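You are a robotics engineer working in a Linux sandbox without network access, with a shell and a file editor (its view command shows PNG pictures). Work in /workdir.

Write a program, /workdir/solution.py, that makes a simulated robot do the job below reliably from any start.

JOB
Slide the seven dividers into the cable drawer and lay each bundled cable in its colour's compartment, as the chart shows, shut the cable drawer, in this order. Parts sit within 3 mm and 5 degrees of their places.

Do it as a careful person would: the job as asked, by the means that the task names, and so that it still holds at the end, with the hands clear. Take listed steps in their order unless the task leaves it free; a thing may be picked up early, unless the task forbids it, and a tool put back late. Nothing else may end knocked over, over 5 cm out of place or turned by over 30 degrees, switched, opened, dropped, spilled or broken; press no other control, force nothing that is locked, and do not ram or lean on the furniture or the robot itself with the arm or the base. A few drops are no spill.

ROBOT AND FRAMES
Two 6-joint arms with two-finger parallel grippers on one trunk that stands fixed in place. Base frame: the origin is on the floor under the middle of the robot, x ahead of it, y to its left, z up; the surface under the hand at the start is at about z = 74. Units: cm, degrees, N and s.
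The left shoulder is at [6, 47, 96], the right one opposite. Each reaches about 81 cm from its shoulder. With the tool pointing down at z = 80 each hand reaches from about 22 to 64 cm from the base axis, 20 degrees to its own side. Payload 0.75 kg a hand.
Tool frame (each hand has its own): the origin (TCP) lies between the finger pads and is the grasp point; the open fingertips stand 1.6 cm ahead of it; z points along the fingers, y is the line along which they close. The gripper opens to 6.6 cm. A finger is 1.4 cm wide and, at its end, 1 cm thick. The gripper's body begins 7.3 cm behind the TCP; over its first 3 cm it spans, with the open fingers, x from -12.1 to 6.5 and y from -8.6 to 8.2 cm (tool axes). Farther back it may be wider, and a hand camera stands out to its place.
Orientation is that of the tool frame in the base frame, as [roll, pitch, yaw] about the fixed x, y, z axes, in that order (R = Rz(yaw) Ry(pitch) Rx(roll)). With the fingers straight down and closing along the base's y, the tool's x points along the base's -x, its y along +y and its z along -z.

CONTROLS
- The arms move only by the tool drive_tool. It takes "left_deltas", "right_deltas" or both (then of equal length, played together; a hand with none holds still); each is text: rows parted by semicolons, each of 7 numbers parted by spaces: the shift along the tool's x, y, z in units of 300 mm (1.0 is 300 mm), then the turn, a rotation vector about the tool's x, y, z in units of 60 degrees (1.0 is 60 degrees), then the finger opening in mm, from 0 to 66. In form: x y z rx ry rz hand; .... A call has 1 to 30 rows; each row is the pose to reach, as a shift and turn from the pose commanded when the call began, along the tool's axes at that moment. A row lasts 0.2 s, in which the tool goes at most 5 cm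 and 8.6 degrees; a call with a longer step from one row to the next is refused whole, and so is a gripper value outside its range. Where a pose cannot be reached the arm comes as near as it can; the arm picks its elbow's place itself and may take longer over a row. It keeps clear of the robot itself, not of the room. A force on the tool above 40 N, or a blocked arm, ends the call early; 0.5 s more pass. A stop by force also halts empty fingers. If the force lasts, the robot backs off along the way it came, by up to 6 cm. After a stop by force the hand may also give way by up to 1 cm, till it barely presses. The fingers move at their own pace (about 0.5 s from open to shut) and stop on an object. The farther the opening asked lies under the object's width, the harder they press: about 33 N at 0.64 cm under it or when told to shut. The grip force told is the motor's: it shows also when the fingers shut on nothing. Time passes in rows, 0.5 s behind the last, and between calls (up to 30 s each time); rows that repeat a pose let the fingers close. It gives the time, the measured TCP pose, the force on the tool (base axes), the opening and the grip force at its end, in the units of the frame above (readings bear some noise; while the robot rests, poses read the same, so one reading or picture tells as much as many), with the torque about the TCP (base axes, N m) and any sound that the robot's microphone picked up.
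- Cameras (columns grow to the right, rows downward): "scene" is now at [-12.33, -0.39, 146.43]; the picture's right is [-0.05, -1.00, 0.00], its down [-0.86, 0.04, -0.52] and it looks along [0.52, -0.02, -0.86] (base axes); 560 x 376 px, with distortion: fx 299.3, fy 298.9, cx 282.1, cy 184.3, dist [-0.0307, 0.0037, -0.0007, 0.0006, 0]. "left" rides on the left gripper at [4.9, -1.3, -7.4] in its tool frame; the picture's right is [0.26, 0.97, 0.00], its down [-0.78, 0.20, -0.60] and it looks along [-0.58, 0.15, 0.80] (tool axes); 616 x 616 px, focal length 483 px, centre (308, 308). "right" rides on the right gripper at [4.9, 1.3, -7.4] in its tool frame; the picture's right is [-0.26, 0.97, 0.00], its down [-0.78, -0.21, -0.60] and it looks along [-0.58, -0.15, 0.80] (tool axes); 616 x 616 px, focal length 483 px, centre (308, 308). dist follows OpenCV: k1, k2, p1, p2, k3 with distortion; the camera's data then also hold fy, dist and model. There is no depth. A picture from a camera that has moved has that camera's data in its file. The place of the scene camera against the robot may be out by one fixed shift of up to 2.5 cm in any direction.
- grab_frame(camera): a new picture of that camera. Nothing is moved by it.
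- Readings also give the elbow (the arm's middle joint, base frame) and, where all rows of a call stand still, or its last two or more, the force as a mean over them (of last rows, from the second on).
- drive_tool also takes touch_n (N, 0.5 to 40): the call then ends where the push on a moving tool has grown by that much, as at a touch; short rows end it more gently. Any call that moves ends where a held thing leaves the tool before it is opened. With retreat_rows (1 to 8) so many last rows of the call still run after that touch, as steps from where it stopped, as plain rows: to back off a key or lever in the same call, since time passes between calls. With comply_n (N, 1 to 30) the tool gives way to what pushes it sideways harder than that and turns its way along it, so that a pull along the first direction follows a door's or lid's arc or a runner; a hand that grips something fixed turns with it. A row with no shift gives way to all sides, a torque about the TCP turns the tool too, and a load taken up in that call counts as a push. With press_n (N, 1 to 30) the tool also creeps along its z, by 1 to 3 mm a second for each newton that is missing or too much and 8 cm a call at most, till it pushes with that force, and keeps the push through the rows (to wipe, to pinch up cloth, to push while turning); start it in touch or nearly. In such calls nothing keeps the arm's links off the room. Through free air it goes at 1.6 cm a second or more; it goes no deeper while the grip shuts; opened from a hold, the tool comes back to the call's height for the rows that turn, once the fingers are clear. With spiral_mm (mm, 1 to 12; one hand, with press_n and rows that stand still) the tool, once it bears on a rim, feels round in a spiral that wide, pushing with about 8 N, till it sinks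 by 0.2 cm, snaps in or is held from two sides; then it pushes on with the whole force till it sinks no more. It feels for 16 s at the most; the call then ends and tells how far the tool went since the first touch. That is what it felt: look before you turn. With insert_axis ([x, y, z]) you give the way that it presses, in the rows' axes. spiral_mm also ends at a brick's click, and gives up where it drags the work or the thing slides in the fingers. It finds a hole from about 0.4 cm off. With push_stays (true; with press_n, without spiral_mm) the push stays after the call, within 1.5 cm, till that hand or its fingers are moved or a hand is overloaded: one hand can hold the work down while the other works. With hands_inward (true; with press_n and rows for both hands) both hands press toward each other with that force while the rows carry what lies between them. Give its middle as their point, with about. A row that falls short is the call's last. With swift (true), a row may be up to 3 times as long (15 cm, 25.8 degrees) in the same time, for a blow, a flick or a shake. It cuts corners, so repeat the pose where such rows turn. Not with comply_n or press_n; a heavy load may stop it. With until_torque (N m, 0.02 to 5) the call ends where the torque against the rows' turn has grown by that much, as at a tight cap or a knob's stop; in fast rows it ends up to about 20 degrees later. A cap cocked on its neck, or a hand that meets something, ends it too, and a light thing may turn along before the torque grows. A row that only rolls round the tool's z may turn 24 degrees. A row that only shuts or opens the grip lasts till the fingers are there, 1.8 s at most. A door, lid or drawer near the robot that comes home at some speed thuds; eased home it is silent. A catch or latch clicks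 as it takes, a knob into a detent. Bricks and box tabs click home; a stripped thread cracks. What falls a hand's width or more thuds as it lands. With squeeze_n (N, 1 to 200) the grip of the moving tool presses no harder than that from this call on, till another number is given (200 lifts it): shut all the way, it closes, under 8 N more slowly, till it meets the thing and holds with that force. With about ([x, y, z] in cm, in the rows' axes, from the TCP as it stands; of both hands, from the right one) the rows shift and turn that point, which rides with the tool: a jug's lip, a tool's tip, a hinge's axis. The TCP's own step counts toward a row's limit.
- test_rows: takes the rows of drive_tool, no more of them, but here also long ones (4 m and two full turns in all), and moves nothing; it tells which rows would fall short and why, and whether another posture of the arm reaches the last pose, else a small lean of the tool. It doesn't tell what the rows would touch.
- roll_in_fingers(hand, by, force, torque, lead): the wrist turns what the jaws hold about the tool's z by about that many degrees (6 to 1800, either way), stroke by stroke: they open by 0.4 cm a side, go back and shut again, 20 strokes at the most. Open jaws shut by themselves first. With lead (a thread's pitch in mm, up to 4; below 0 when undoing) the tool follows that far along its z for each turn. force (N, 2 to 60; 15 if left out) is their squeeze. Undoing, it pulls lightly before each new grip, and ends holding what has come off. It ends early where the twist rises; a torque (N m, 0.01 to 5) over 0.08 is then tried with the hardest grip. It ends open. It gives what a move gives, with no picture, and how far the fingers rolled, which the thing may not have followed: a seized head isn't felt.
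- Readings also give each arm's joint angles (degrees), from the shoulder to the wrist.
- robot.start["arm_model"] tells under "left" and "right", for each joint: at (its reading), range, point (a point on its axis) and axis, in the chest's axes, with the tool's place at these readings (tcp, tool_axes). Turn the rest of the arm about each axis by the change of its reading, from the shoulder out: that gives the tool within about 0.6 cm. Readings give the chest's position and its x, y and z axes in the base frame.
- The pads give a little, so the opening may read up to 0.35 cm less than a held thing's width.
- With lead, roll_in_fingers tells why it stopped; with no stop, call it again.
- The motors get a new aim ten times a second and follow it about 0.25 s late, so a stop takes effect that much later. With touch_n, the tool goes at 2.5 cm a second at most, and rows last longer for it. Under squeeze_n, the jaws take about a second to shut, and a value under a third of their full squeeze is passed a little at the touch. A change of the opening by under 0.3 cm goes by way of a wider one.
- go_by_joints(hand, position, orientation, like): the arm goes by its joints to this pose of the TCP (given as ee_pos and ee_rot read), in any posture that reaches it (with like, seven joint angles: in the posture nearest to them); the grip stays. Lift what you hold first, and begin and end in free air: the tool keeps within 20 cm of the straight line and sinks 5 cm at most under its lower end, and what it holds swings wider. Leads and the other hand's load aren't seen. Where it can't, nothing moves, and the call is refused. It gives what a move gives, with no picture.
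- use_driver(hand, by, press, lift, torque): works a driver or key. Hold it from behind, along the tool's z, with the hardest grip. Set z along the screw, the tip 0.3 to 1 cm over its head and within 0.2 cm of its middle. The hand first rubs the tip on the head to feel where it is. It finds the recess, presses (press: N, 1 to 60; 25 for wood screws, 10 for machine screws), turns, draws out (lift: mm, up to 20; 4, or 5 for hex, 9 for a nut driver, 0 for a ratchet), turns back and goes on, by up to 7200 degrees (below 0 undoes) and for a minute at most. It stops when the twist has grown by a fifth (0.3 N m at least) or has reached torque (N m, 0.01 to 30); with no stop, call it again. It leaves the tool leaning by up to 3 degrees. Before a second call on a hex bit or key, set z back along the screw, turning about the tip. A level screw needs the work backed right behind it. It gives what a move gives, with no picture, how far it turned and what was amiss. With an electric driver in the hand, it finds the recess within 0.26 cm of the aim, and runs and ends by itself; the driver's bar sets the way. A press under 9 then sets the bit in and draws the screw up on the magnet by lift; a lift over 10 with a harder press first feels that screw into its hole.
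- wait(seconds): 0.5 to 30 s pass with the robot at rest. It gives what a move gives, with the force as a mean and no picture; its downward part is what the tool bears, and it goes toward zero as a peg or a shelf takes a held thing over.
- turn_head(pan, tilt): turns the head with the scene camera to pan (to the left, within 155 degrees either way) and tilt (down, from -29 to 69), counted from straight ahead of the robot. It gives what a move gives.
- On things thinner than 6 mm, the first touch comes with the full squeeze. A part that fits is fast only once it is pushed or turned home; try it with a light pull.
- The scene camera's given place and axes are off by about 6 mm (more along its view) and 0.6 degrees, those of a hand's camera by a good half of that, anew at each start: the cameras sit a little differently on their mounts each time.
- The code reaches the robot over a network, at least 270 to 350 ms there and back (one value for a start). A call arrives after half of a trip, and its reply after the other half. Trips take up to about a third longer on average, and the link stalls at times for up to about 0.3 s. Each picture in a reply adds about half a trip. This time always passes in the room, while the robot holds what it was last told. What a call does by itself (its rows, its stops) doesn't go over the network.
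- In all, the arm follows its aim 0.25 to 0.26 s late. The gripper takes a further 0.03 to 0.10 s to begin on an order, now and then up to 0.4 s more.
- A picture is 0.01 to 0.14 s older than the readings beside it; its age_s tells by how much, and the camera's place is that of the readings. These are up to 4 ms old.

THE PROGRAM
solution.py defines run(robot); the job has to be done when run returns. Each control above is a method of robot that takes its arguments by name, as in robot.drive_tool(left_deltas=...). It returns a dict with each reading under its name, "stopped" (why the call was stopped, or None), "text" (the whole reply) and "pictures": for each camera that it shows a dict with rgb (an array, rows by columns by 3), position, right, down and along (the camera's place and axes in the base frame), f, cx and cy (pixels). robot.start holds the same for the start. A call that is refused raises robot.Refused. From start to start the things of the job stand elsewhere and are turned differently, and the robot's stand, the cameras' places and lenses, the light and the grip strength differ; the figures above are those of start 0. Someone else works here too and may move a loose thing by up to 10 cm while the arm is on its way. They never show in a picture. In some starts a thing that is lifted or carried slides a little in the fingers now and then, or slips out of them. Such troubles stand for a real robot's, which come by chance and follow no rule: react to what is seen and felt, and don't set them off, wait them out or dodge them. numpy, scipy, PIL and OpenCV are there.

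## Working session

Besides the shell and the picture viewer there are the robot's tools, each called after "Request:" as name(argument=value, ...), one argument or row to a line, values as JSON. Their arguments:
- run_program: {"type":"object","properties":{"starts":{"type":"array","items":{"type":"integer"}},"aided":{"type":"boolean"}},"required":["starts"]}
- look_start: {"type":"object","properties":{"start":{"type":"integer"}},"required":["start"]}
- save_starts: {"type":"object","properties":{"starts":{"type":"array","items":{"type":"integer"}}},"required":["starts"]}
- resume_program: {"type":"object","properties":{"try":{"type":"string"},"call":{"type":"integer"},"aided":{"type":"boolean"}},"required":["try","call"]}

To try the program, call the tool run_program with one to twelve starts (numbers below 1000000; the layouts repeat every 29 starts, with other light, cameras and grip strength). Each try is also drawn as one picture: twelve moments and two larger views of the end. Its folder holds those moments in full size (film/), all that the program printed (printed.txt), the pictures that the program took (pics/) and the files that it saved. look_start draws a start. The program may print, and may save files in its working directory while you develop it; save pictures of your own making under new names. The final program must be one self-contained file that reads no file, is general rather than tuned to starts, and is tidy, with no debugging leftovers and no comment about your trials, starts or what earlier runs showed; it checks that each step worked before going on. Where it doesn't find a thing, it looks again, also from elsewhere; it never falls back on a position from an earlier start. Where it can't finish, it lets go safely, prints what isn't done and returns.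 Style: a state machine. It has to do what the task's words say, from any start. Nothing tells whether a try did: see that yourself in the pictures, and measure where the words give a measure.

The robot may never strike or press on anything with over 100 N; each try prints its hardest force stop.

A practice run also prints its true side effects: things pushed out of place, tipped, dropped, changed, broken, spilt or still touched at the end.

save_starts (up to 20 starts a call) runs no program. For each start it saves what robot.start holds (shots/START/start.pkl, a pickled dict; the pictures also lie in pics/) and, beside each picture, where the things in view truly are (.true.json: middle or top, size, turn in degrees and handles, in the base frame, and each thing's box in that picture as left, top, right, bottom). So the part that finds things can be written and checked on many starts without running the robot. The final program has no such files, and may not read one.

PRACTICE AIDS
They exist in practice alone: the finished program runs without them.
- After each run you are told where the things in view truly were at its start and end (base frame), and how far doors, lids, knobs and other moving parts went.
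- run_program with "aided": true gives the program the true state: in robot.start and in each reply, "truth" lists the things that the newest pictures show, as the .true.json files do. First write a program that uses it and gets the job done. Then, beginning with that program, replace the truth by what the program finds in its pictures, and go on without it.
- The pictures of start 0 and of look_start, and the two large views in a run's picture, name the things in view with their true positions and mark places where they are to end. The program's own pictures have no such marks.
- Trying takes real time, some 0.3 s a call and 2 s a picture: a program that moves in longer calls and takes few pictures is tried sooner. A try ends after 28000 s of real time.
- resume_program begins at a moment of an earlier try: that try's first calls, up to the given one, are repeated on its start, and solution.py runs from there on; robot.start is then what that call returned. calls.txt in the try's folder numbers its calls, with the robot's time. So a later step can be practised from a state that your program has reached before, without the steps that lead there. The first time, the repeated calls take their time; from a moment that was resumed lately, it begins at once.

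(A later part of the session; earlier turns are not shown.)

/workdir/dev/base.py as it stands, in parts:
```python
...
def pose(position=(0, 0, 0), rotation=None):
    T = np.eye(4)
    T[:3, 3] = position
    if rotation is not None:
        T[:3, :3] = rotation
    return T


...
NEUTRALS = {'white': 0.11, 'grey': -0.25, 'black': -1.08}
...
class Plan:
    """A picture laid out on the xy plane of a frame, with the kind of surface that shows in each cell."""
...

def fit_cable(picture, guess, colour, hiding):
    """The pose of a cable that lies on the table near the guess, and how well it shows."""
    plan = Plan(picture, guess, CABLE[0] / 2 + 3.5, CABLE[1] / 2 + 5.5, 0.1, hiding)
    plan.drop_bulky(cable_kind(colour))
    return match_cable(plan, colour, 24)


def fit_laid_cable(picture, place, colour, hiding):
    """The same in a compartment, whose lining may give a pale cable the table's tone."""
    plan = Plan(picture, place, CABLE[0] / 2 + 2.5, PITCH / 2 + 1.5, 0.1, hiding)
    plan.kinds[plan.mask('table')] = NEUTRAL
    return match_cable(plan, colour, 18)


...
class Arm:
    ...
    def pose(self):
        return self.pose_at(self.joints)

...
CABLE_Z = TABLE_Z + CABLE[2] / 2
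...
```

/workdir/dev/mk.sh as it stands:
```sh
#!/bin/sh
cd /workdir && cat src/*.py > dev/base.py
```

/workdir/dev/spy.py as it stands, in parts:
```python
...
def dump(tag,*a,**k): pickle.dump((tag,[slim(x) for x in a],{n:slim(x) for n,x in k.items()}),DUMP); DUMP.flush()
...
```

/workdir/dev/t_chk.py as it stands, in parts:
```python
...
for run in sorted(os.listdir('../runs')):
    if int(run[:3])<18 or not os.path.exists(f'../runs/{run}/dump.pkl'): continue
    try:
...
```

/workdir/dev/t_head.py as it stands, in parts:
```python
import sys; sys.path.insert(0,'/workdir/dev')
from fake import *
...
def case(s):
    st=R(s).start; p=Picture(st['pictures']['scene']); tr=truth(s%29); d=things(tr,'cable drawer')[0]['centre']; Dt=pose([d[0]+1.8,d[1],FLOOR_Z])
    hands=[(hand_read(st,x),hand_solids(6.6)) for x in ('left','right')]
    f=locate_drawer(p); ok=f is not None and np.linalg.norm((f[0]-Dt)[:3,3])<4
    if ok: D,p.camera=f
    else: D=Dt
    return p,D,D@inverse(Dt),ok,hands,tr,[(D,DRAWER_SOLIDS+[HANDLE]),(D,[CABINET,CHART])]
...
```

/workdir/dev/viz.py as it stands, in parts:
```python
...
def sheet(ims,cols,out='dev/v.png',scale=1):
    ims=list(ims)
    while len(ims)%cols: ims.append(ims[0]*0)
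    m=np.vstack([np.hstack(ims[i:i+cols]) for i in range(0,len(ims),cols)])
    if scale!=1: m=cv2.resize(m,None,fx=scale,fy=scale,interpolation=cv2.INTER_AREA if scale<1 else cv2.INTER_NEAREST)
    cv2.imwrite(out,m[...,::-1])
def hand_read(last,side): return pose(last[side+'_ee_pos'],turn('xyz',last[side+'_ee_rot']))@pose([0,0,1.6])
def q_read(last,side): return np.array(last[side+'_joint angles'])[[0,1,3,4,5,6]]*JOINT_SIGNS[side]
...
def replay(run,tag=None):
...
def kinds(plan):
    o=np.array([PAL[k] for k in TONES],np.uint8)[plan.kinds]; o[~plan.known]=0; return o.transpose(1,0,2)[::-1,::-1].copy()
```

```bash
cd /workdir && sed -i "s/turn('xyz',last\[side+'_ee_rot'\])/Rotation.from_euler('xyz',last[side+'_ee_rot'],degrees=True).as_matrix()/" dev/viz.py; cat > dev/head.sh <<'E'
cd /workdir; sh dev/mk.sh; (python3 dev/t_head.py 0 ${1:-1100} > /tmp/a0 2>&1 & python3 dev/t_head.py 1 ${1:-1100} > /tmp/a1 2>&1; wait); sort -n /tmp/a0 /tmp/a1 > /tmp/head1; grep -v -E "^[0-9]+ (nodrawer )?\|" /tmp/head1 | head -50; grep -c nodrawer /tmp/head1; python3 - <<'F'
import re,numpy as np
A=[np.array(l.split('[')[-1].strip(' ]\n').split(),float) for l in open('/tmp/head1')]
A=np.array([a for a in A if len(a)==3]); print(len(A)); print(np.percentile(A,[0,2,10,50,90,98,100],axis=0).T.round(2))
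F
E
sh dev/head.sh
```

```text
1005 nodrawer yellow e3.0 s0.47 v1.0 | [-1.31 -1.07 -0.17  0.18]
1006 blue e0.2 s0.50 v1.0 | [-1.16 -0.22  0.11]
1015 white einf s0.00 v0.7 grey e21.6 s0.75 v1.0 pink e2.1 s0.76 v1.0 | [-1.74 -1.12 -0.27 -0.2 ]
1017 red e0.6 s0.40 v1.0 | [-1.81 -1.14 -0.19  0.22]
1031 yellow e0.1 s0.51 v1.0 | [-1.25 -1.1  -0.26  0.1 ]
1035 blue e0.4 s0.53 v1.0 yellow e0.5 s0.49 v1.0 | [-1.61 -1.02 -0.1   0.16]
1037 yellow e0.9 s0.44 v1.0 | [-1.83 -1.19 -0.12  0.2 ]
1038 yellow e0.2 s0.51 v1.0 | [-0.94 -0.28  0.15]
1042 nodrawer yellow e1.3 s0.53 v1.0 | [-1.3  -1.11 -0.23  0.2 ]
1052 yellow e0.4 s0.54 v1.0 | [-1.29 -1.11 -0.19  0.15]
1058 yellow e0.6 s0.51 v1.0 | [-1.68 -1.07 -0.27  0.18]
1062 white e71.0 s0.75 v1.0 | [-1.06 -0.21  0.13  0.28]
1066 yellow e0.6 s0.49 v1.0 | [-1.72 -1.13 -0.17  0.2 ]
1071 rack 0.52 [10.85 -8.71 -9.1 ] yellow e1.3 s0.48 v1.0 | [-1.75 -0.98  0.01  0.21]
1072 yellow e0.2 s0.52 v1.0 | [-1.35 -1.07 -0.11  0.17]
1075 yellow e0.4 s0.49 v1.0 | [-1.46 -1.19 -0.18  0.24]
1077 yellow e0.3 s0.52 v1.0 | [-1.85 -1.1   0.01  0.12]
1087 yellow e0.1 s0.53 v1.0 | [-1.7  -1.08 -0.25  0.13]
1089 rack 0.01 None white einf s0.00 v0.0 grey einf s0.00 v0.0 black einf s0.00 v0.0 blue einf s0.00 v0.0 green einf s0.00 v0.0 yellow einf s0.00 v0.0 pink einf s0.00 v0.0 red einf s0.00 v0.4 | None
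1092 yellow e1.0 s0.38 v1.0 | [-0.99 -0.16  0.21]
1095 yellow e0.5 s0.49 v1.0 | [-1.38 -1.17 -0.11  0.27]
4Traceback (most recent call last):
  File "<stdin>", line 2, in <module>
ValueError: could not convert string to float: 'rack'
```

```bash
cd /workdir && cat > dev/t_hv.py <<'E'
import sys; sys.path.insert(0,'/workdir/dev')
from t_head import *
ims=[]
for s in map(int,sys.argv[1:]):
    p,D,S,ok,hands,tr,furn=case(s)
    plan=Plan(p,pose([46,0,CABLE_Z]),27,68,0.3,furn+hands); print(s,plan.table[::113,60].ravel())
    k=kinds(plan)[50:]; cv2.putText(k,str(s),(2,15),0,.5,(0,255,0),1)
    ims+=[k,np.clip(plan.rgb,0,255).astype(np.uint8).transpose(1,0,2)[::-1,::-1][50:]]
sheet(ims,2,scale=2)
E
python3 dev/t_hv.py 1015 1062 1071 1089 1077 1092
```

```text
1015 [ 5.15  0.14 -0.28  5.15  0.14 -0.27  5.15  0.13 -0.26  5.15  0.13 -0.26  5.15  0.12 -0.26]
1062 [ 4.97  0.12 -0.24  4.97  0.11 -0.2   4.97  0.11 -0.2   4.97  0.11 -0.21  4.97  0.03 -0.2 ]
1071 [ 4.96  0.19 -0.32  4.96  0.14 -0.26  4.96  0.11 -0.24  4.96  0.11 -0.24  4.96  0.09 -0.24]
1089 [ 5.1   0.05 -0.16  5.1   0.05 -0.16  5.1   0.07 -0.15  5.1   0.07 -0.17  5.1   0.07 -0.21]
1077 [ 5.08  0.07 -0.15  5.08  0.07 -0.15  5.08  0.06 -0.13  5.08  0.05 -0.14  5.08  0.04 -0.14]
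1092 [ 4.92  0.05 -0.15  4.92  0.04 -0.16  4.92  0.04 -0.15  4.92  0.09 -0.2   4.92  0.09 -0.21]
```

View /workdir/dev/v.png

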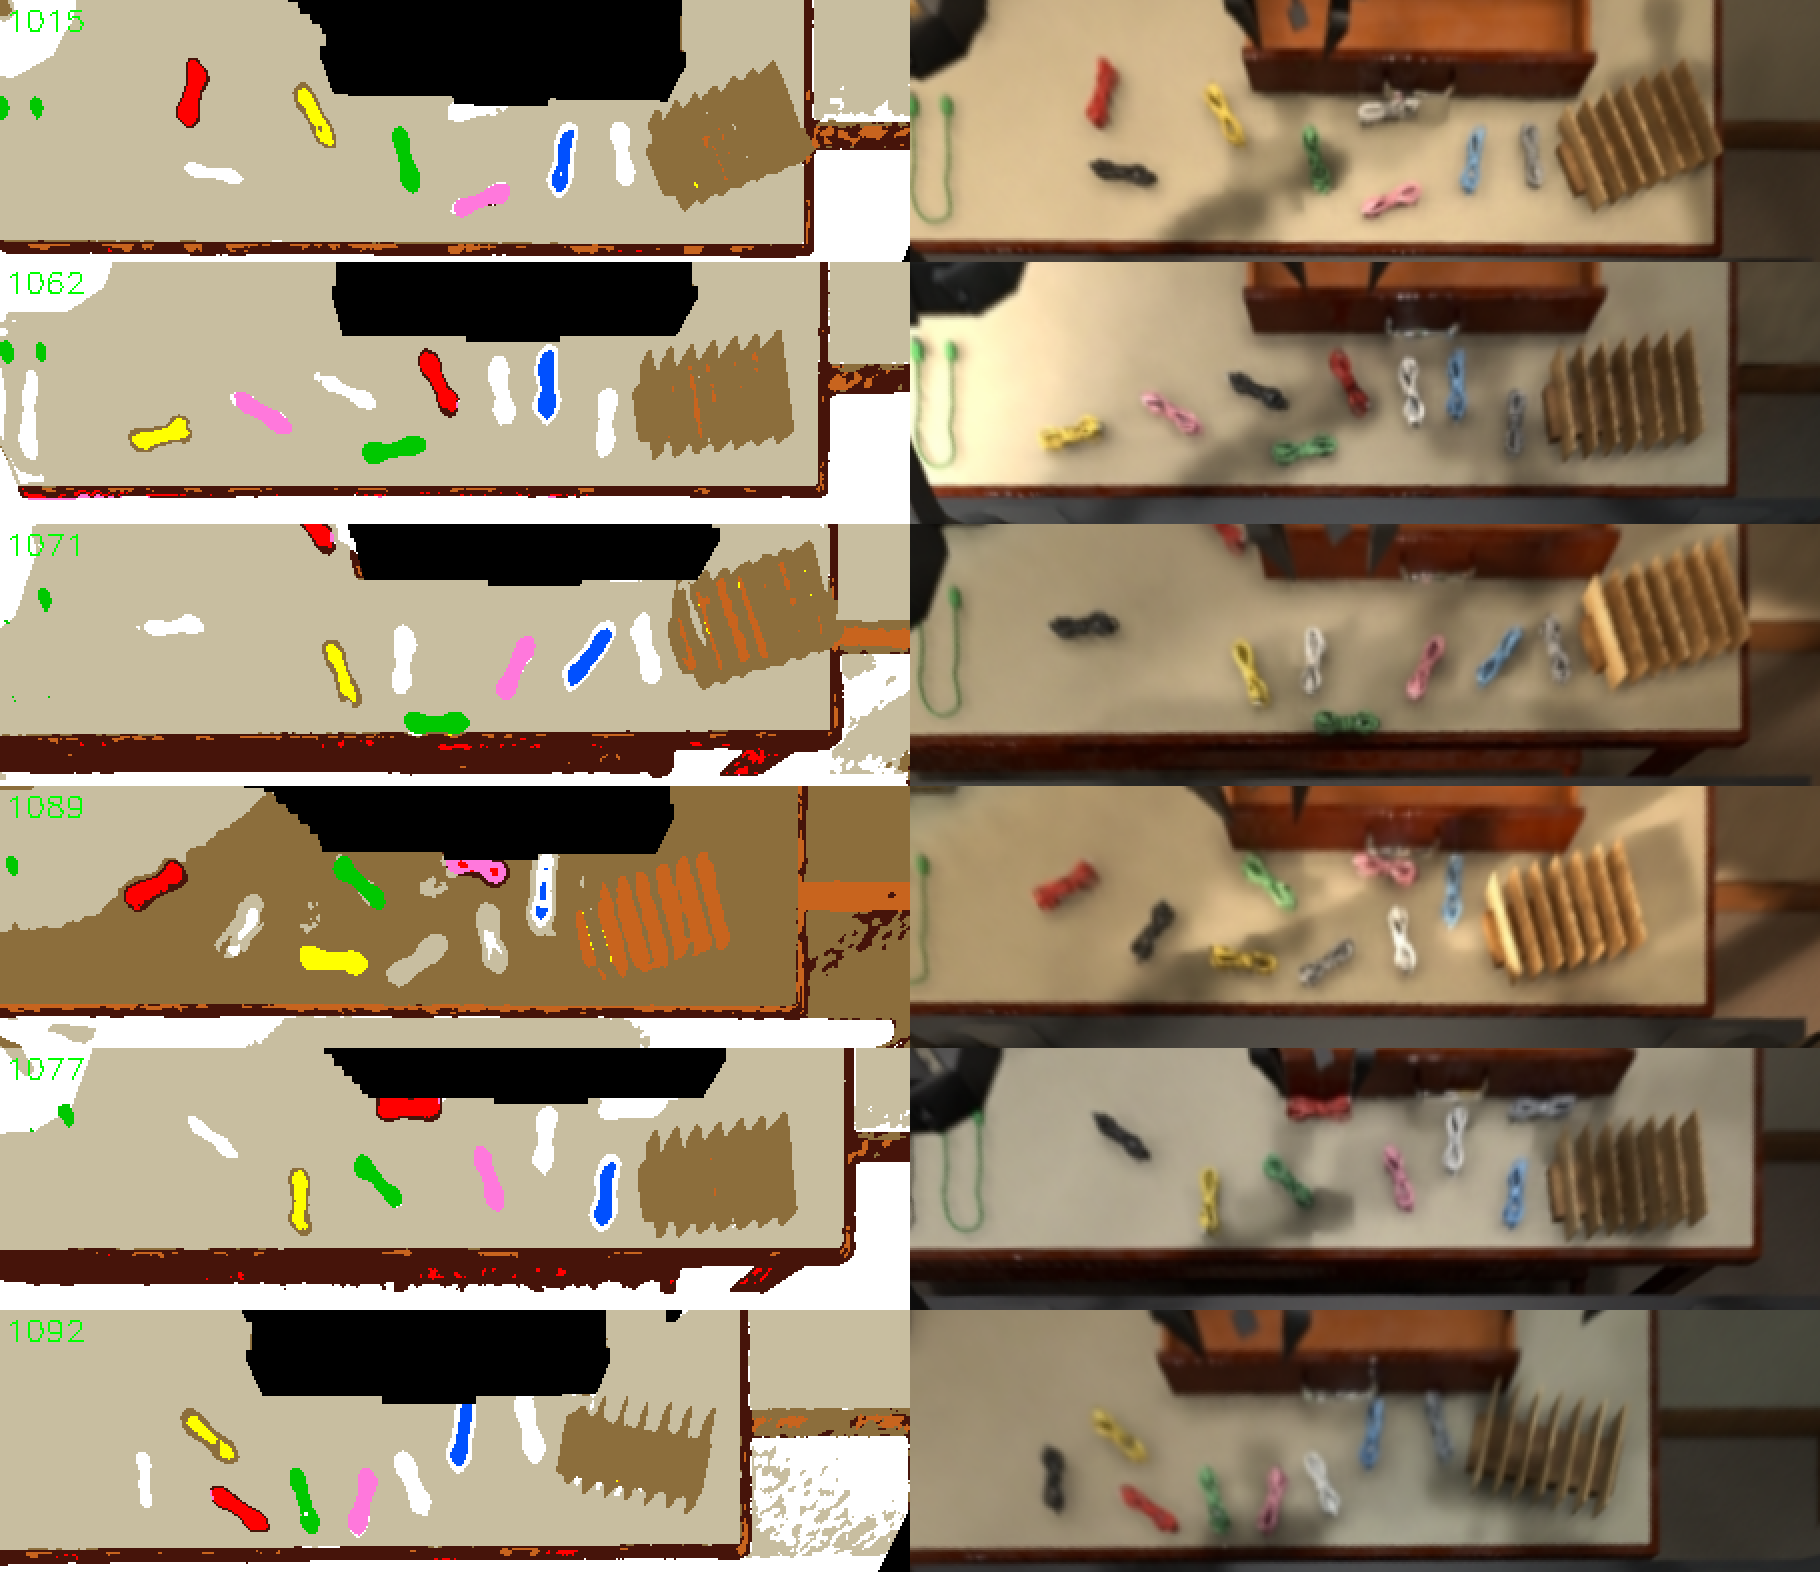

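```bash
cd /workdir && sed -n 1,75p src/d_vision.py; cat > dev/t_g.py <<'E'
import sys; sys.path.insert(0,'/workdir/dev')
from fake import *
runs=sorted(glob.glob('runs/029*')+glob.glob('runs/03*'))
out=[]
for r in runs:
    run=r[5:]; f=open(f'runs/{run}/dump.pkl','rb')
    for t,a,k in replay(run,'fit_cable'):
        if a[2] in NEUTRALS: out.append((run,a))
pickle.dump(out,open('/tmp/neutral.pkl','wb')); print(len(out))
out=[]
for r in runs:
    for t,a,k in replay(r[5:],'fit_laid_cable'): out.append((r[5:],a))
pickle.dump(out,open('/tmp/laid.pkl','wb')); print(len(out))
E
time python3 dev/t_g.py
```

```text
# ------------------------------------------------------------------ pictures and model fitting

class Picture:
    """A picture without distortion.  `camera` is its pose; `free` is False where fingers hide the view."""

    def __init__(self, data):
        rgb = np.ascontiguousarray(data['rgb'])
        self.f, self.centre = float(data['f']), np.float32([data['cx'], data['cy']]) - 0.5
        if 'dist' in data:
            K = np.array([[self.f, 0, self.centre[0]], [0, data['fy'], self.centre[1]], [0, 0, 1]])
            square = np.array([[self.f, 0, self.centre[0]], [0, self.f, self.centre[1]], [0, 0, 1]])
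            rgb = cv2.undistort(rgb, K, np.array(data['dist'], float), None, square)
        self.rgb = cv2.GaussianBlur(rgb.astype(np.float32), (0, 0), 0.6)
        axes = np.array([data['right'], data['down'], data['along']]).T
        self.camera = pose(data['position'], Rotation.from_matrix(axes).as_matrix())
        self.free = np.ones(rgb.shape[:2], bool)

    def pixels(self, points):
        """Where points given in the camera's frame fall."""
        return self.centre + self.f * points[..., :2] / np.maximum(points[..., 2:], 0.1)

    def project(self, points):
        return self.pixels(apply(inverse(self.camera), points))

    def shows(self, pixels, margin=4):
        (rows, columns), u, v = self.free.shape, pixels[..., 0], pixels[..., 1]
        inside = (u > margin) & (u < columns - 1 - margin) & (v > margin) & (v < rows - 1 - margin)
        return inside & self.free[(v * inside).astype(int), (u * inside).astype(int)]

    def on_level(self, pixels, z):
        """The points at height z that these pixels look at."""
        rays = np.concatenate([(pixels - self.centre) / self.f, np.ones_like(pixels[..., :1])], -1)
        rays = rays @ self.camera[:3, :3].T
        return self.camera[:3, 3] + rays * (z - self.camera[2, 3]) / np.minimum(rays[..., 2:], -0.02)

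    def outline_of(self, points, margin=0):
        """The pixels that a convex thing covers, given points on its edges."""
        covered, seen = np.zeros(self.free.shape, np.uint8), apply(inverse(self.camera), points)
        if (seen[:, 2] > 1).any():
            cv2.fillConvexPoly(covered, cv2.convexHull(self.pixels(seen[seen[:, 2] > 1]).round().astype(np.int32)), 1)
        return cv2.dilate(covered, np.ones((2 * margin + 1,) * 2, np.uint8)) > 0

    def mask(self, T, solids, margin=5):
        for solid in solids:
            self.free &= ~self.outline_of(apply(T, box_points(solid, 1.0)), margin)

    def mask_fingers(self, mount, gap, sides=(-1, 1)):
        hand = self.camera @ inverse(mount)
        self.free = ~np.any([self.outline_of(apply(hand, finger_points(FINGER, side, gap)), 5) for side in sides], axis=0)


def sample(image, pixels):
    pixels = np.asarray(pixels, np.float32)
    grid = pixels.reshape(len(pixels), -1, 2)
    values = cv2.remap(image, grid, None, cv2.INTER_LINEAR, borderMode=cv2.BORDER_REPLICATE)
    return values.reshape(pixels.shape[:-1] + image.shape[2:])


def edge_points(edges, spacing):
    """Points spread along the edges, and the edges' directions there."""
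    lengths = np.linalg.norm(edges[:, 1] - edges[:, 0], axis=1)
    counts = np.maximum(3, lengths / spacing).astype(int)
    which = np.repeat(np.arange(len(edges)), counts)
    part = np.concatenate([np.arange(1, n + 1) / (n + 1) for n in counts])[:, None]
    start, along = edges[which, 0], edges[which, 1] - edges[which, 0]
    return start + part * along, along / lengths[which, None]


def unhidden(eye, points, hiding):
    """Which points show from the eye, past these groups of boxes: (pose, boxes)."""
    shown = np.ones(len(points), bool)
    for T, solids in ((T, np.array(solids)) for T, solids in hiding if len(solids)):
        start = apply(inverse(T), eye)
        rays = (apply(inverse(T), points) - start)[:, None] + 1e-9
        a, b = (solids[:, 0] + 0.02 - start) / rays, (solids[:, 1] - 0.02 - start) / rays
96
199
real	0m22.172s
user	0m14.559s
sys	0m6.890s
```

```bash
cd /workdir; wc -l src/*.py; cat src/a_head.py src/d_vision.py
```

```text
    76 src/a_head.py
    46 src/b_kin.py
    84 src/c_shapes.py
    64 src/c_z_room.py
   150 src/d_vision.py
    82 src/e_drawer.py
    63 src/f_divider.py
   165 src/f_z_colour.py
    79 src/f_zz_scene.py
   116 src/f_zzz_stray.py
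   319 src/g_arm.py
   267 src/h_dividers.py
   116 src/i_cables.py
   661 src/j_job.py
  2288 total
"""Fit seven dividers into the cable drawer, sort eight cables into it and shut it.

Lengths are in cm and angles in degrees; poses are 4x4 matrices.  A hand's pose is that of the
point midway between its fingertips, with the tool's axes.
"""
import collections
import copy
import itertools
import math

import cv2
import numpy as np
from scipy.optimize import least_squares, linear_sum_assignment
from scipy.spatial.transform import Rotation


# ------------------------------------------------------------------ geometry

def turn(axis, angle):
    c, s = math.cos(math.radians(angle)), math.sin(math.radians(angle))
    return np.array({'x': [[1, 0, 0], [0, c, -s], [0, s, c]],
                     'y': [[c, 0, s], [0, 1, 0], [-s, 0, c]],
                     'z': [[c, -s, 0], [s, c, 0], [0, 0, 1]]}[axis])


def pose(position=(0, 0, 0), rotation=None):
    T = np.eye(4)
    T[:3, 3] = position
    if rotation is not None:
        T[:3, :3] = rotation
    return T


def inverse(T):
    return pose(-T[:3, :3].T @ T[:3, 3], T[:3, :3].T)


def apply(T, points):
    return np.asarray(points, float) @ T[:3, :3].T + T[:3, 3]


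def to_vector(T):
    """Shift and rotation vector of a pose."""
    return np.r_[T[:3, 3], Rotation.from_matrix(T[:3, :3]).as_rotvec(degrees=True)]


def from_vector(v):
    return pose(v[:3], Rotation.from_rotvec(np.array(v[3:]), degrees=True).as_matrix())


def shifted(T, by):
    return pose(by) @ T


def blend(A, B, part):
    return A @ from_vector(part * to_vector(inverse(A) @ B))


def wrap(angle, period=360.0):
    return (angle + period / 2) % period - period / 2


def heading(v):
    return math.degrees(math.atan2(v[1], v[0]))


def level(T, z):
    """The upright pose at height z that lies under this one."""
    return pose([*T[:2, 3], z], turn('z', heading(T[:3, 0])))


def attitude(yaw=0.0, lean=0.0, roll=0.0):
    """Fingers down, then leant so that they point ahead, rolled to the left, and yawed."""
    return turn('z', yaw) @ turn('x', roll) @ turn('y', 180 - lean)


# ------------------------------------------------------------------ pictures and model fitting

class Picture:
    """A picture without distortion.  `camera` is its pose; `free` is False where fingers hide the view."""

    def __init__(self, data):
        rgb = np.ascontiguousarray(data['rgb'])
        self.f, self.centre = float(data['f']), np.float32([data['cx'], data['cy']]) - 0.5
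        if 'dist' in data:
            K = np.array([[self.f, 0, self.centre[0]], [0, data['fy'], self.centre[1]], [0, 0, 1]])
            square = np.array([[self.f, 0, self.centre[0]], [0, self.f, self.centre[1]], [0, 0, 1]])
            rgb = cv2.undistort(rgb, K, np.array(data['dist'], float), None, square)
        self.rgb = cv2.GaussianBlur(rgb.astype(np.float32), (0, 0), 0.6)
        axes = np.array([data['right'], data['down'], data['along']]).T
        self.camera = pose(data['position'], Rotation.from_matrix(axes).as_matrix())
        self.free = np.ones(rgb.shape[:2], bool)

    def pixels(self, points):
        """Where points given in the camera's frame fall."""
        return self.centre + self.f * points[..., :2] / np.maximum(points[..., 2:], 0.1)

    def project(self, points):
        return self.pixels(apply(inverse(self.camera), points))

    def shows(self, pixels, margin=4):
        (rows, columns), u, v = self.free.shape, pixels[..., 0], pixels[..., 1]
        inside = (u > margin) & (u < columns - 1 - margin) & (v > margin) & (v < rows - 1 - margin)
        return inside & self.free[(v * inside).astype(int), (u * inside).astype(int)]

    def on_level(self, pixels, z):
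        """The points at height z that these pixels look at."""
        rays = np.concatenate([(pixels - self.centre) / self.f, np.ones_like(pixels[..., :1])], -1)
        rays = rays @ self.camera[:3, :3].T
        return self.camera[:3, 3] + rays * (z - self.camera[2, 3]) / np.minimum(rays[..., 2:], -0.02)

    def outline_of(self, points, margin=0):
        """The pixels that a convex thing covers, given points on its edges."""
        covered, seen = np.zeros(self.free.shape, np.uint8), apply(inverse(self.camera), points)
        if (seen[:, 2] > 1).any():
            cv2.fillConvexPoly(covered, cv2.convexHull(self.pixels(seen[seen[:, 2] > 1]).round().astype(np.int32)), 1)
        return cv2.dilate(covered, np.ones((2 * margin + 1,) * 2, np.uint8)) > 0

    def mask(self, T, solids, margin=5):
        for solid in solids:
            self.free &= ~self.outline_of(apply(T, box_points(solid, 1.0)), margin)

    def mask_fingers(self, mount, gap, sides=(-1, 1)):
        hand = self.camera @ inverse(mount)
        self.free = ~np.any([self.outline_of(apply(hand, finger_points(FINGER, side, gap)), 5) for side in sides], axis=0)


def sample(image, pixels):
    pixels = np.asarray(pixels, np.float32)
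    grid = pixels.reshape(len(pixels), -1, 2)
    values = cv2.remap(image, grid, None, cv2.INTER_LINEAR, borderMode=cv2.BORDER_REPLICATE)
    return values.reshape(pixels.shape[:-1] + image.shape[2:])


def edge_points(edges, spacing):
    """Points spread along the edges, and the edges' directions there."""
    lengths = np.linalg.norm(edges[:, 1] - edges[:, 0], axis=1)
    counts = np.maximum(3, lengths / spacing).astype(int)
    which = np.repeat(np.arange(len(edges)), counts)
    part = np.concatenate([np.arange(1, n + 1) / (n + 1) for n in counts])[:, None]
    start, along = edges[which, 0], edges[which, 1] - edges[which, 0]
    return start + part * along, along / lengths[which, None]


def unhidden(eye, points, hiding):
    """Which points show from the eye, past these groups of boxes: (pose, boxes)."""
    shown = np.ones(len(points), bool)
    for T, solids in ((T, np.array(solids)) for T, solids in hiding if len(solids)):
        start = apply(inverse(T), eye)
        rays = (apply(inverse(T), points) - start)[:, None] + 1e-9
        a, b = (solids[:, 0] + 0.02 - start) / rays, (solids[:, 1] - 0.02 - start) / rays
        enter, leave = np.minimum(a, b).max(2), np.maximum(a, b).min(2)
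        shown &= ~((enter < leave) & (enter < 1) & (leave > 0)).any(1)
    return shown


def edge_strength(picture, pixels, along, radius):
    """Colour contrast across each point's edge, at offsets of up to `radius` pixels."""
    normals = along[:, ::-1] * [1, -1]
    offsets = np.arange(-radius - 1, radius + 1.01, 0.25)
    line = pixels[:, None] + offsets[:, None] * normals[:, None]
    values = sum(sample(picture.rgb, line + k * along[:, None]) for k in (-3, -1.5, 0, 1.5, 3)) / 5
    values /= values.mean(1, keepdims=True) + 15
    return np.linalg.norm(values[:, 4:] - values[:, :-4], axis=2), offsets[2:-2], normals


def find_edges(picture, pixels, along, radius):
    """The strongest edge near each point: its pixel, the normal, and whether there is one."""
    strength, offsets, normals = edge_strength(picture, pixels, along, radius)
    peaks = np.zeros_like(strength)
    inner = strength[:, 2:-2]
    peaks[:, 2:-2] = inner * (inner >= strength[:, 1:-3]) * (inner >= strength[:, 3:-1])
    best = np.clip((peaks / (1 + (offsets / radius) ** 2)).argmax(1), 2, len(offsets) - 3)
    before, at, after = (strength[np.arange(len(best)), best + k] for k in (-2, 0, 2))
    shift = offsets[best] + np.clip(0.25 * (before - after) / (before - 2 * at + after - 1e-6), -0.3, 0.3)
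    return pixels + shift[:, None] * normals, normals, peaks[np.arange(len(best)), best] > 0.035


def adjust(picture, T, points, pixels, normals, prior, weight, noise):
    """Move T (thing to camera) so that the points fall on the pixels, as measured along the normals."""
    for _ in range(5):
        seen = apply(T, points)
        errors = ((picture.pixels(seen) - pixels) * normals).sum(1)
        slope = np.c_[normals, -(normals * seen[:, :2]).sum(1) / seen[:, 2]] * picture.f / seen[:, 2:] @ T[:3, :3]
        J = np.c_[slope, np.radians(np.cross(points, slope))]
        trust = J.T / (noise ** 2 + errors ** 2)
        information = trust @ J + weight
        T = T @ from_vector(-np.linalg.solve(information, trust @ errors + weight @ to_vector(inverse(prior) @ T)))
    return T, errors, information


class Fit:
    """A thing's pose in the camera's frame, refined until its edges lie on those of the picture.

    `hiding` lists groups of boxes, with their poses in the thing's frame, that may hide some of the edges."""

    def __init__(self, picture, T, edges, hiding, spread, radii, prior=None, spacing=0.4):
        prior = T if prior is None else prior
        weight = np.diag(1 / np.square(spread)) if np.ndim(spread) == 1 else np.linalg.inv(spread)
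        points, directions = edge_points(edges, spacing)
        self.T, self.count, self.share, self.covariance = T, 0, 0.0, np.linalg.inv(weight)
        for radius in radii:
            pixels = picture.pixels(apply(self.T, points))
            use = picture.shows(pixels) & (apply(self.T, points)[:, 2] > 2)
            use[use] = unhidden(inverse(self.T)[:3, 3], points[use], hiding)
            if use.sum() < 8:
                return
            along = picture.pixels(apply(self.T, points[use] + 0.01 * directions[use])) - pixels[use]
            along /= np.linalg.norm(along, axis=1, keepdims=True) + 1e-12
            found, normals, ok = find_edges(picture, pixels[use], along, radius)
            self.T, errors, information = adjust(picture, self.T, points[use][ok], found[ok], normals[ok],
                                                 prior, weight, max(0.5, radius / 4))
            self.count = int((np.abs(errors) < 0.8).sum())
            self.share, self.covariance = self.count / use.sum(), np.linalg.inv(information)


def fit_mount(pictures, mount, gap):
    """The camera's pose on the hand, corrected by where the open fingers stand dark in all the pictures."""
    shadow = copy.copy(pictures[0])
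    shadow.rgb = np.minimum(np.max([p.rgb.max(2) for p in pictures], axis=0), 130)[..., None].repeat(3, 2)
    shadow.free = np.ones_like(shadow.free)
    edges = np.concatenate([finger_points(FINGER_OUTLINE, side, gap) for side in (-1, 1)])
    fit = Fit(shadow, inverse(mount), edges, [], [0.5, 0.5, 0.3, 0.3, 0.3, 0.3], (45, 20, 8, 3, 2), spacing=0.08)
    return inverse(fit.T) if fit.share > 0.5 else None
```

```bash
cd /workdir; cat src/f_z_colour.py
```

```text
# ------------------------------------------------------------------ seeing things by their colour

# Log brightness, red over green and blue over green, each against the table top.
TONES = {'table': [(0, 0, 0), (-0.6, 0, 0)], 'lining': [(-0.7, 0.49, -0.49)], 'wood': [(-0.4, 0.15, -0.23)],
         'case': [(-1.7, 0.55, -0.25), (-1.4, 0.3, -0.05), (-1.6, 1.0, -0.3)],
         'neutral': [(0.2, -0.05, 0.09), (-0.6, -0.06, 0.14), (-1.15, -0.01, 0.03), (-1.6, 0.08, 0.04)],
         'blue': [(-0.4, -0.33, 0.36)], 'green': [(-0.45, -0.4, -0.19)], 'yellow': [(-0.3, 0.07, -0.6)],
         'pink': [(-0.2, 0.32, 0.24)], 'red': [(-0.5, 0.6, 0.02), (-1.0, 1.0, 0.02)]}
NEUTRAL = list(TONES).index('neutral')
NEUTRALS = {'white': 0.11, 'grey': -0.25, 'black': -1.08}
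USUAL_TABLE = np.array([5.1, 0.05, -0.16])
CABLE = np.array([10.2, 3.0, 2.3])
CABLE_OUTLINE = [box(-5.0, 5.0, -0.8, 0.8, -0.3, 0.3)] + [box(s * 1.5, s * 4.2, -1.3, 1.3, -0.5, 0.5) for s in (-1, 1)]


def tones_of(rgb):
    shades = np.log(rgb + 6)
    return np.stack([shades.mean(-1), shades[..., 0] - shades[..., 1], shades[..., 2] - shades[..., 1]], -1)


def table_tones(tones, known, spread):
    """The bare table's tone in each cell.  Its hue changes from place to place with the light."""
    def bare(table, tolerance):
        return known & (np.abs(tones - table) < [1, tolerance, tolerance]).all(-1)

    def blurred(values):
        return cv2.blur(cv2.blur(values.astype(np.float32), (int(2 * spread),) * 2), (int(2 * spread),) * 2)

    table = USUAL_TABLE
    for tolerance in (0.12, 0.06):
        cells = bare(table, tolerance)
        table = np.median(tones[cells], axis=0) if cells.sum() > 0.2 * known.sum() > 0 else table
    local = table
    for tolerance in (0.09, 0.06, 0.05):
        cells = bare(local, tolerance)[..., None].repeat(3, -1)
        local = table + blurred(cells * (tones - table)) / (blurred(cells) + 0.02) * [0, 1, 1]
    return local


def kinds_of(tones):
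    """For each of these tones, given against the table's, the index of the nearest kind of surface."""
    return np.argmin([np.square((tones[..., None, :] - known) * [0.15, 1, 1]).sum(-1).min(-1) for known in TONES.values()], axis=0)


class Plan:
    """A picture laid out on the xy plane of a frame, with the kind of surface that shows in each cell."""

    def __init__(self, picture, frame, half_x, half_y, step, hiding=()):
        self.frame, self.step, self.eye = frame, step, apply(inverse(frame), picture.camera[:3, 3])
        self.cells = np.stack(np.meshgrid(span(half_x, step), span(half_y, step), [0.0]), -1)[:, :, 0]
        pixels = picture.project(apply(frame, self.cells))
        self.known = picture.shows(pixels)
        for T, solids in hiding:
            self.known &= ~self.shadow(T, solids)
        self.rgb = sample(picture.rgb, pixels)
        tones = tones_of(self.rgb)
        self.table = table_tones(tones, self.known, 7 / step)
        self.tones, self.kinds = tones - self.table, kinds_of(tones - self.table)

    def mask(self, kind):
        return self.known & (self.kinds == list(TONES).index(kind))

    def shadow(self, T, solids, reach=None):
        """The cells that these boxes cover as seen from the camera; with a reach, only so many round the origin."""
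        shape = self.known.shape if reach is None else (2 * reach + 1,) * 2
        covered = np.zeros(shape, np.uint8)
        for solid in solids:
            rays = apply(inverse(self.frame) @ T, box_points(solid, 1000)) - self.eye
            points = self.eye + rays * self.eye[2] / np.maximum(-rays[:, 2:], 0.05 * self.eye[2])
            corners = (points[:, :2] / self.step + (np.array(shape[::-1]) - 1) / 2) * 16
            cv2.fillConvexPoly(covered, cv2.convexHull(corners.round().astype(np.int32)), 1, shift=4)
        return covered > 0

    def keep_to_table(self):
        """Leave out all that lies off the table.  Returns the table's outline in the world."""
        _, parts, sizes, _ = cv2.connectedComponentsWithStats(self.mask('table').astype(np.uint8), connectivity=4)
        hull = cv2.convexHull(cv2.findNonZero((parts == 1 + sizes[1:, -1].argmax()).astype(np.uint8)))
        self.known &= cv2.fillConvexPoly(np.zeros(parts.shape, np.uint8), hull, 1) > 0
        return apply(self.frame, self.cells[hull[:, 0, 1], hull[:, 0, 0]])[:, :2].astype(np.float32)

    def drop_bulky(self, kind):
        """Leave out patches of this kind that are too wide for a cable."""
        inner = cv2.distanceTransform(self.mask(kind).astype(np.uint8), cv2.DIST_L2, 3) * self.step
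        apart = cv2.distanceTransform((inner < 2.7).astype(np.uint8), cv2.DIST_L2, 3) * self.step
        self.kinds[apart < 5] = -1

    def add_dark_strips(self):
        """Count narrow dark patches as neutral: in a blurred picture a black cable takes on the table's hue."""
        light = self.tones[..., 0].astype(np.float32)
        disc = cv2.getStructuringElement(cv2.MORPH_ELLIPSE, (1 + 2 * round(2.1 / self.step),) * 2)
        self.kinds[self.mask('table') & (cv2.morphologyEx(light, cv2.MORPH_BLACKHAT, disc) > 0.35)] = NEUTRAL

    def match(self, kind, solids, angles):
        """The pose on the plane at which these boxes best cover the cells of this kind, and its score."""
        mask, known = self.mask(kind).astype(np.float32), self.known.astype(np.float32)
        reach = int((np.abs(solids).max() * 1.4 + 3) / self.step)
        best = (None, -np.inf)
        for angle in angles:
            T = pose(rotation=turn('z', angle))
            inside = self.shadow(self.frame @ T, solids, reach)
            distance = cv2.distanceTransform((~inside).astype(np.uint8), cv2.DIST_L2, 3) * self.step
            scores = correlate(mask - 0.3 * known, inside) / 0.7 - correlate(mask, np.abs(distance - 1) < 0.6)
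            if scores.max() > best[1]:
                best = (self.frame @ shifted(T, self.cells.reshape(-1, 3)[scores.argmax()]), scores.max())
        return best


def correlate(image, kernel):
    return cv2.filter2D(image, -1, (kernel / kernel.sum()).astype(np.float32), borderType=cv2.BORDER_CONSTANT)


def flat(length, width):
    return [box(-length / 2, length / 2, -width / 2, width / 2, 0, 0)]


def cable_kind(colour):
    return 'neutral' if colour in NEUTRALS else colour


def match_cable(plan, colour, swing):
    rough = plan.match(cable_kind(colour), CABLE_OUTLINE, span(swing, 6))[0]
    return plan.match(cable_kind(colour), CABLE_OUTLINE, heading((inverse(plan.frame) @ rough)[:3, 0]) + span(4, 1))


def fit_cable(picture, guess, colour, hiding):
    """The pose of a cable that lies on the table near the guess, and how well it shows."""
    plan = Plan(picture, guess, CABLE[0] / 2 + 3.5, CABLE[1] / 2 + 5.5, 0.1, hiding)
    plan.drop_bulky(cable_kind(colour))
    return match_cable(plan, colour, 24)


def fit_laid_cable(picture, place, colour, hiding):
    """The same in a compartment, whose lining may give a pale cable the table's tone."""
    plan = Plan(picture, place, CABLE[0] / 2 + 2.5, PITCH / 2 + 1.5, 0.1, hiding)
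    plan.kinds[plan.mask('table')] = NEUTRAL
    return match_cable(plan, colour, 18)


def find_cables(plan, colours):
    """The poses of those of these cables that show in a plan, by colour."""
    found, neutrals = {}, []
    names = [colour for colour in colours if colour in NEUTRALS]
    plan.drop_bulky('neutral')
    plan.add_dark_strips()
    for colour in [*colours, *names[:1]]:
        T, score = plan.match(cable_kind(colour), flat(9.6, 2.1), range(0, 180, 6))
        log('  cable', colour, T[:2, 3], round(heading(T[:3, 0])), round(score, 2))  #dbg
        if score < 0.35:
            continue
        inside, near, around = (plan.shadow(T, flat(9 + rim, 1.4 + rim)) for rim in (0, 3, 6))
        plan.kinds[near] = -1
        if colour in NEUTRALS:
            light = [plan.tones[around & plan.mask(kind), 0] - TONES[kind][0][0] for kind in ('table', 'lining')]
            neutrals.append((T, np.median(plan.tones[inside, 0]) - np.median(np.concatenate(light + [[0]])), score))
        else:
            found[colour] = T
    if neutrals:
        poses, shades, scores = zip(*neutrals)
        log('  neutrals', np.array(shades), np.array(scores))  #dbg
        misfits = np.abs(np.subtract.outer(shades, [NEUTRALS[name] for name in names]))
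        pairs = zip(*linear_sum_assignment(np.minimum(misfits, 0.5) - 0.5 * np.array(scores)[:, None]))
        found.update({names[k]: poses[i] for i, k in pairs if misfits[i, k] < 0.3})
    return found
```

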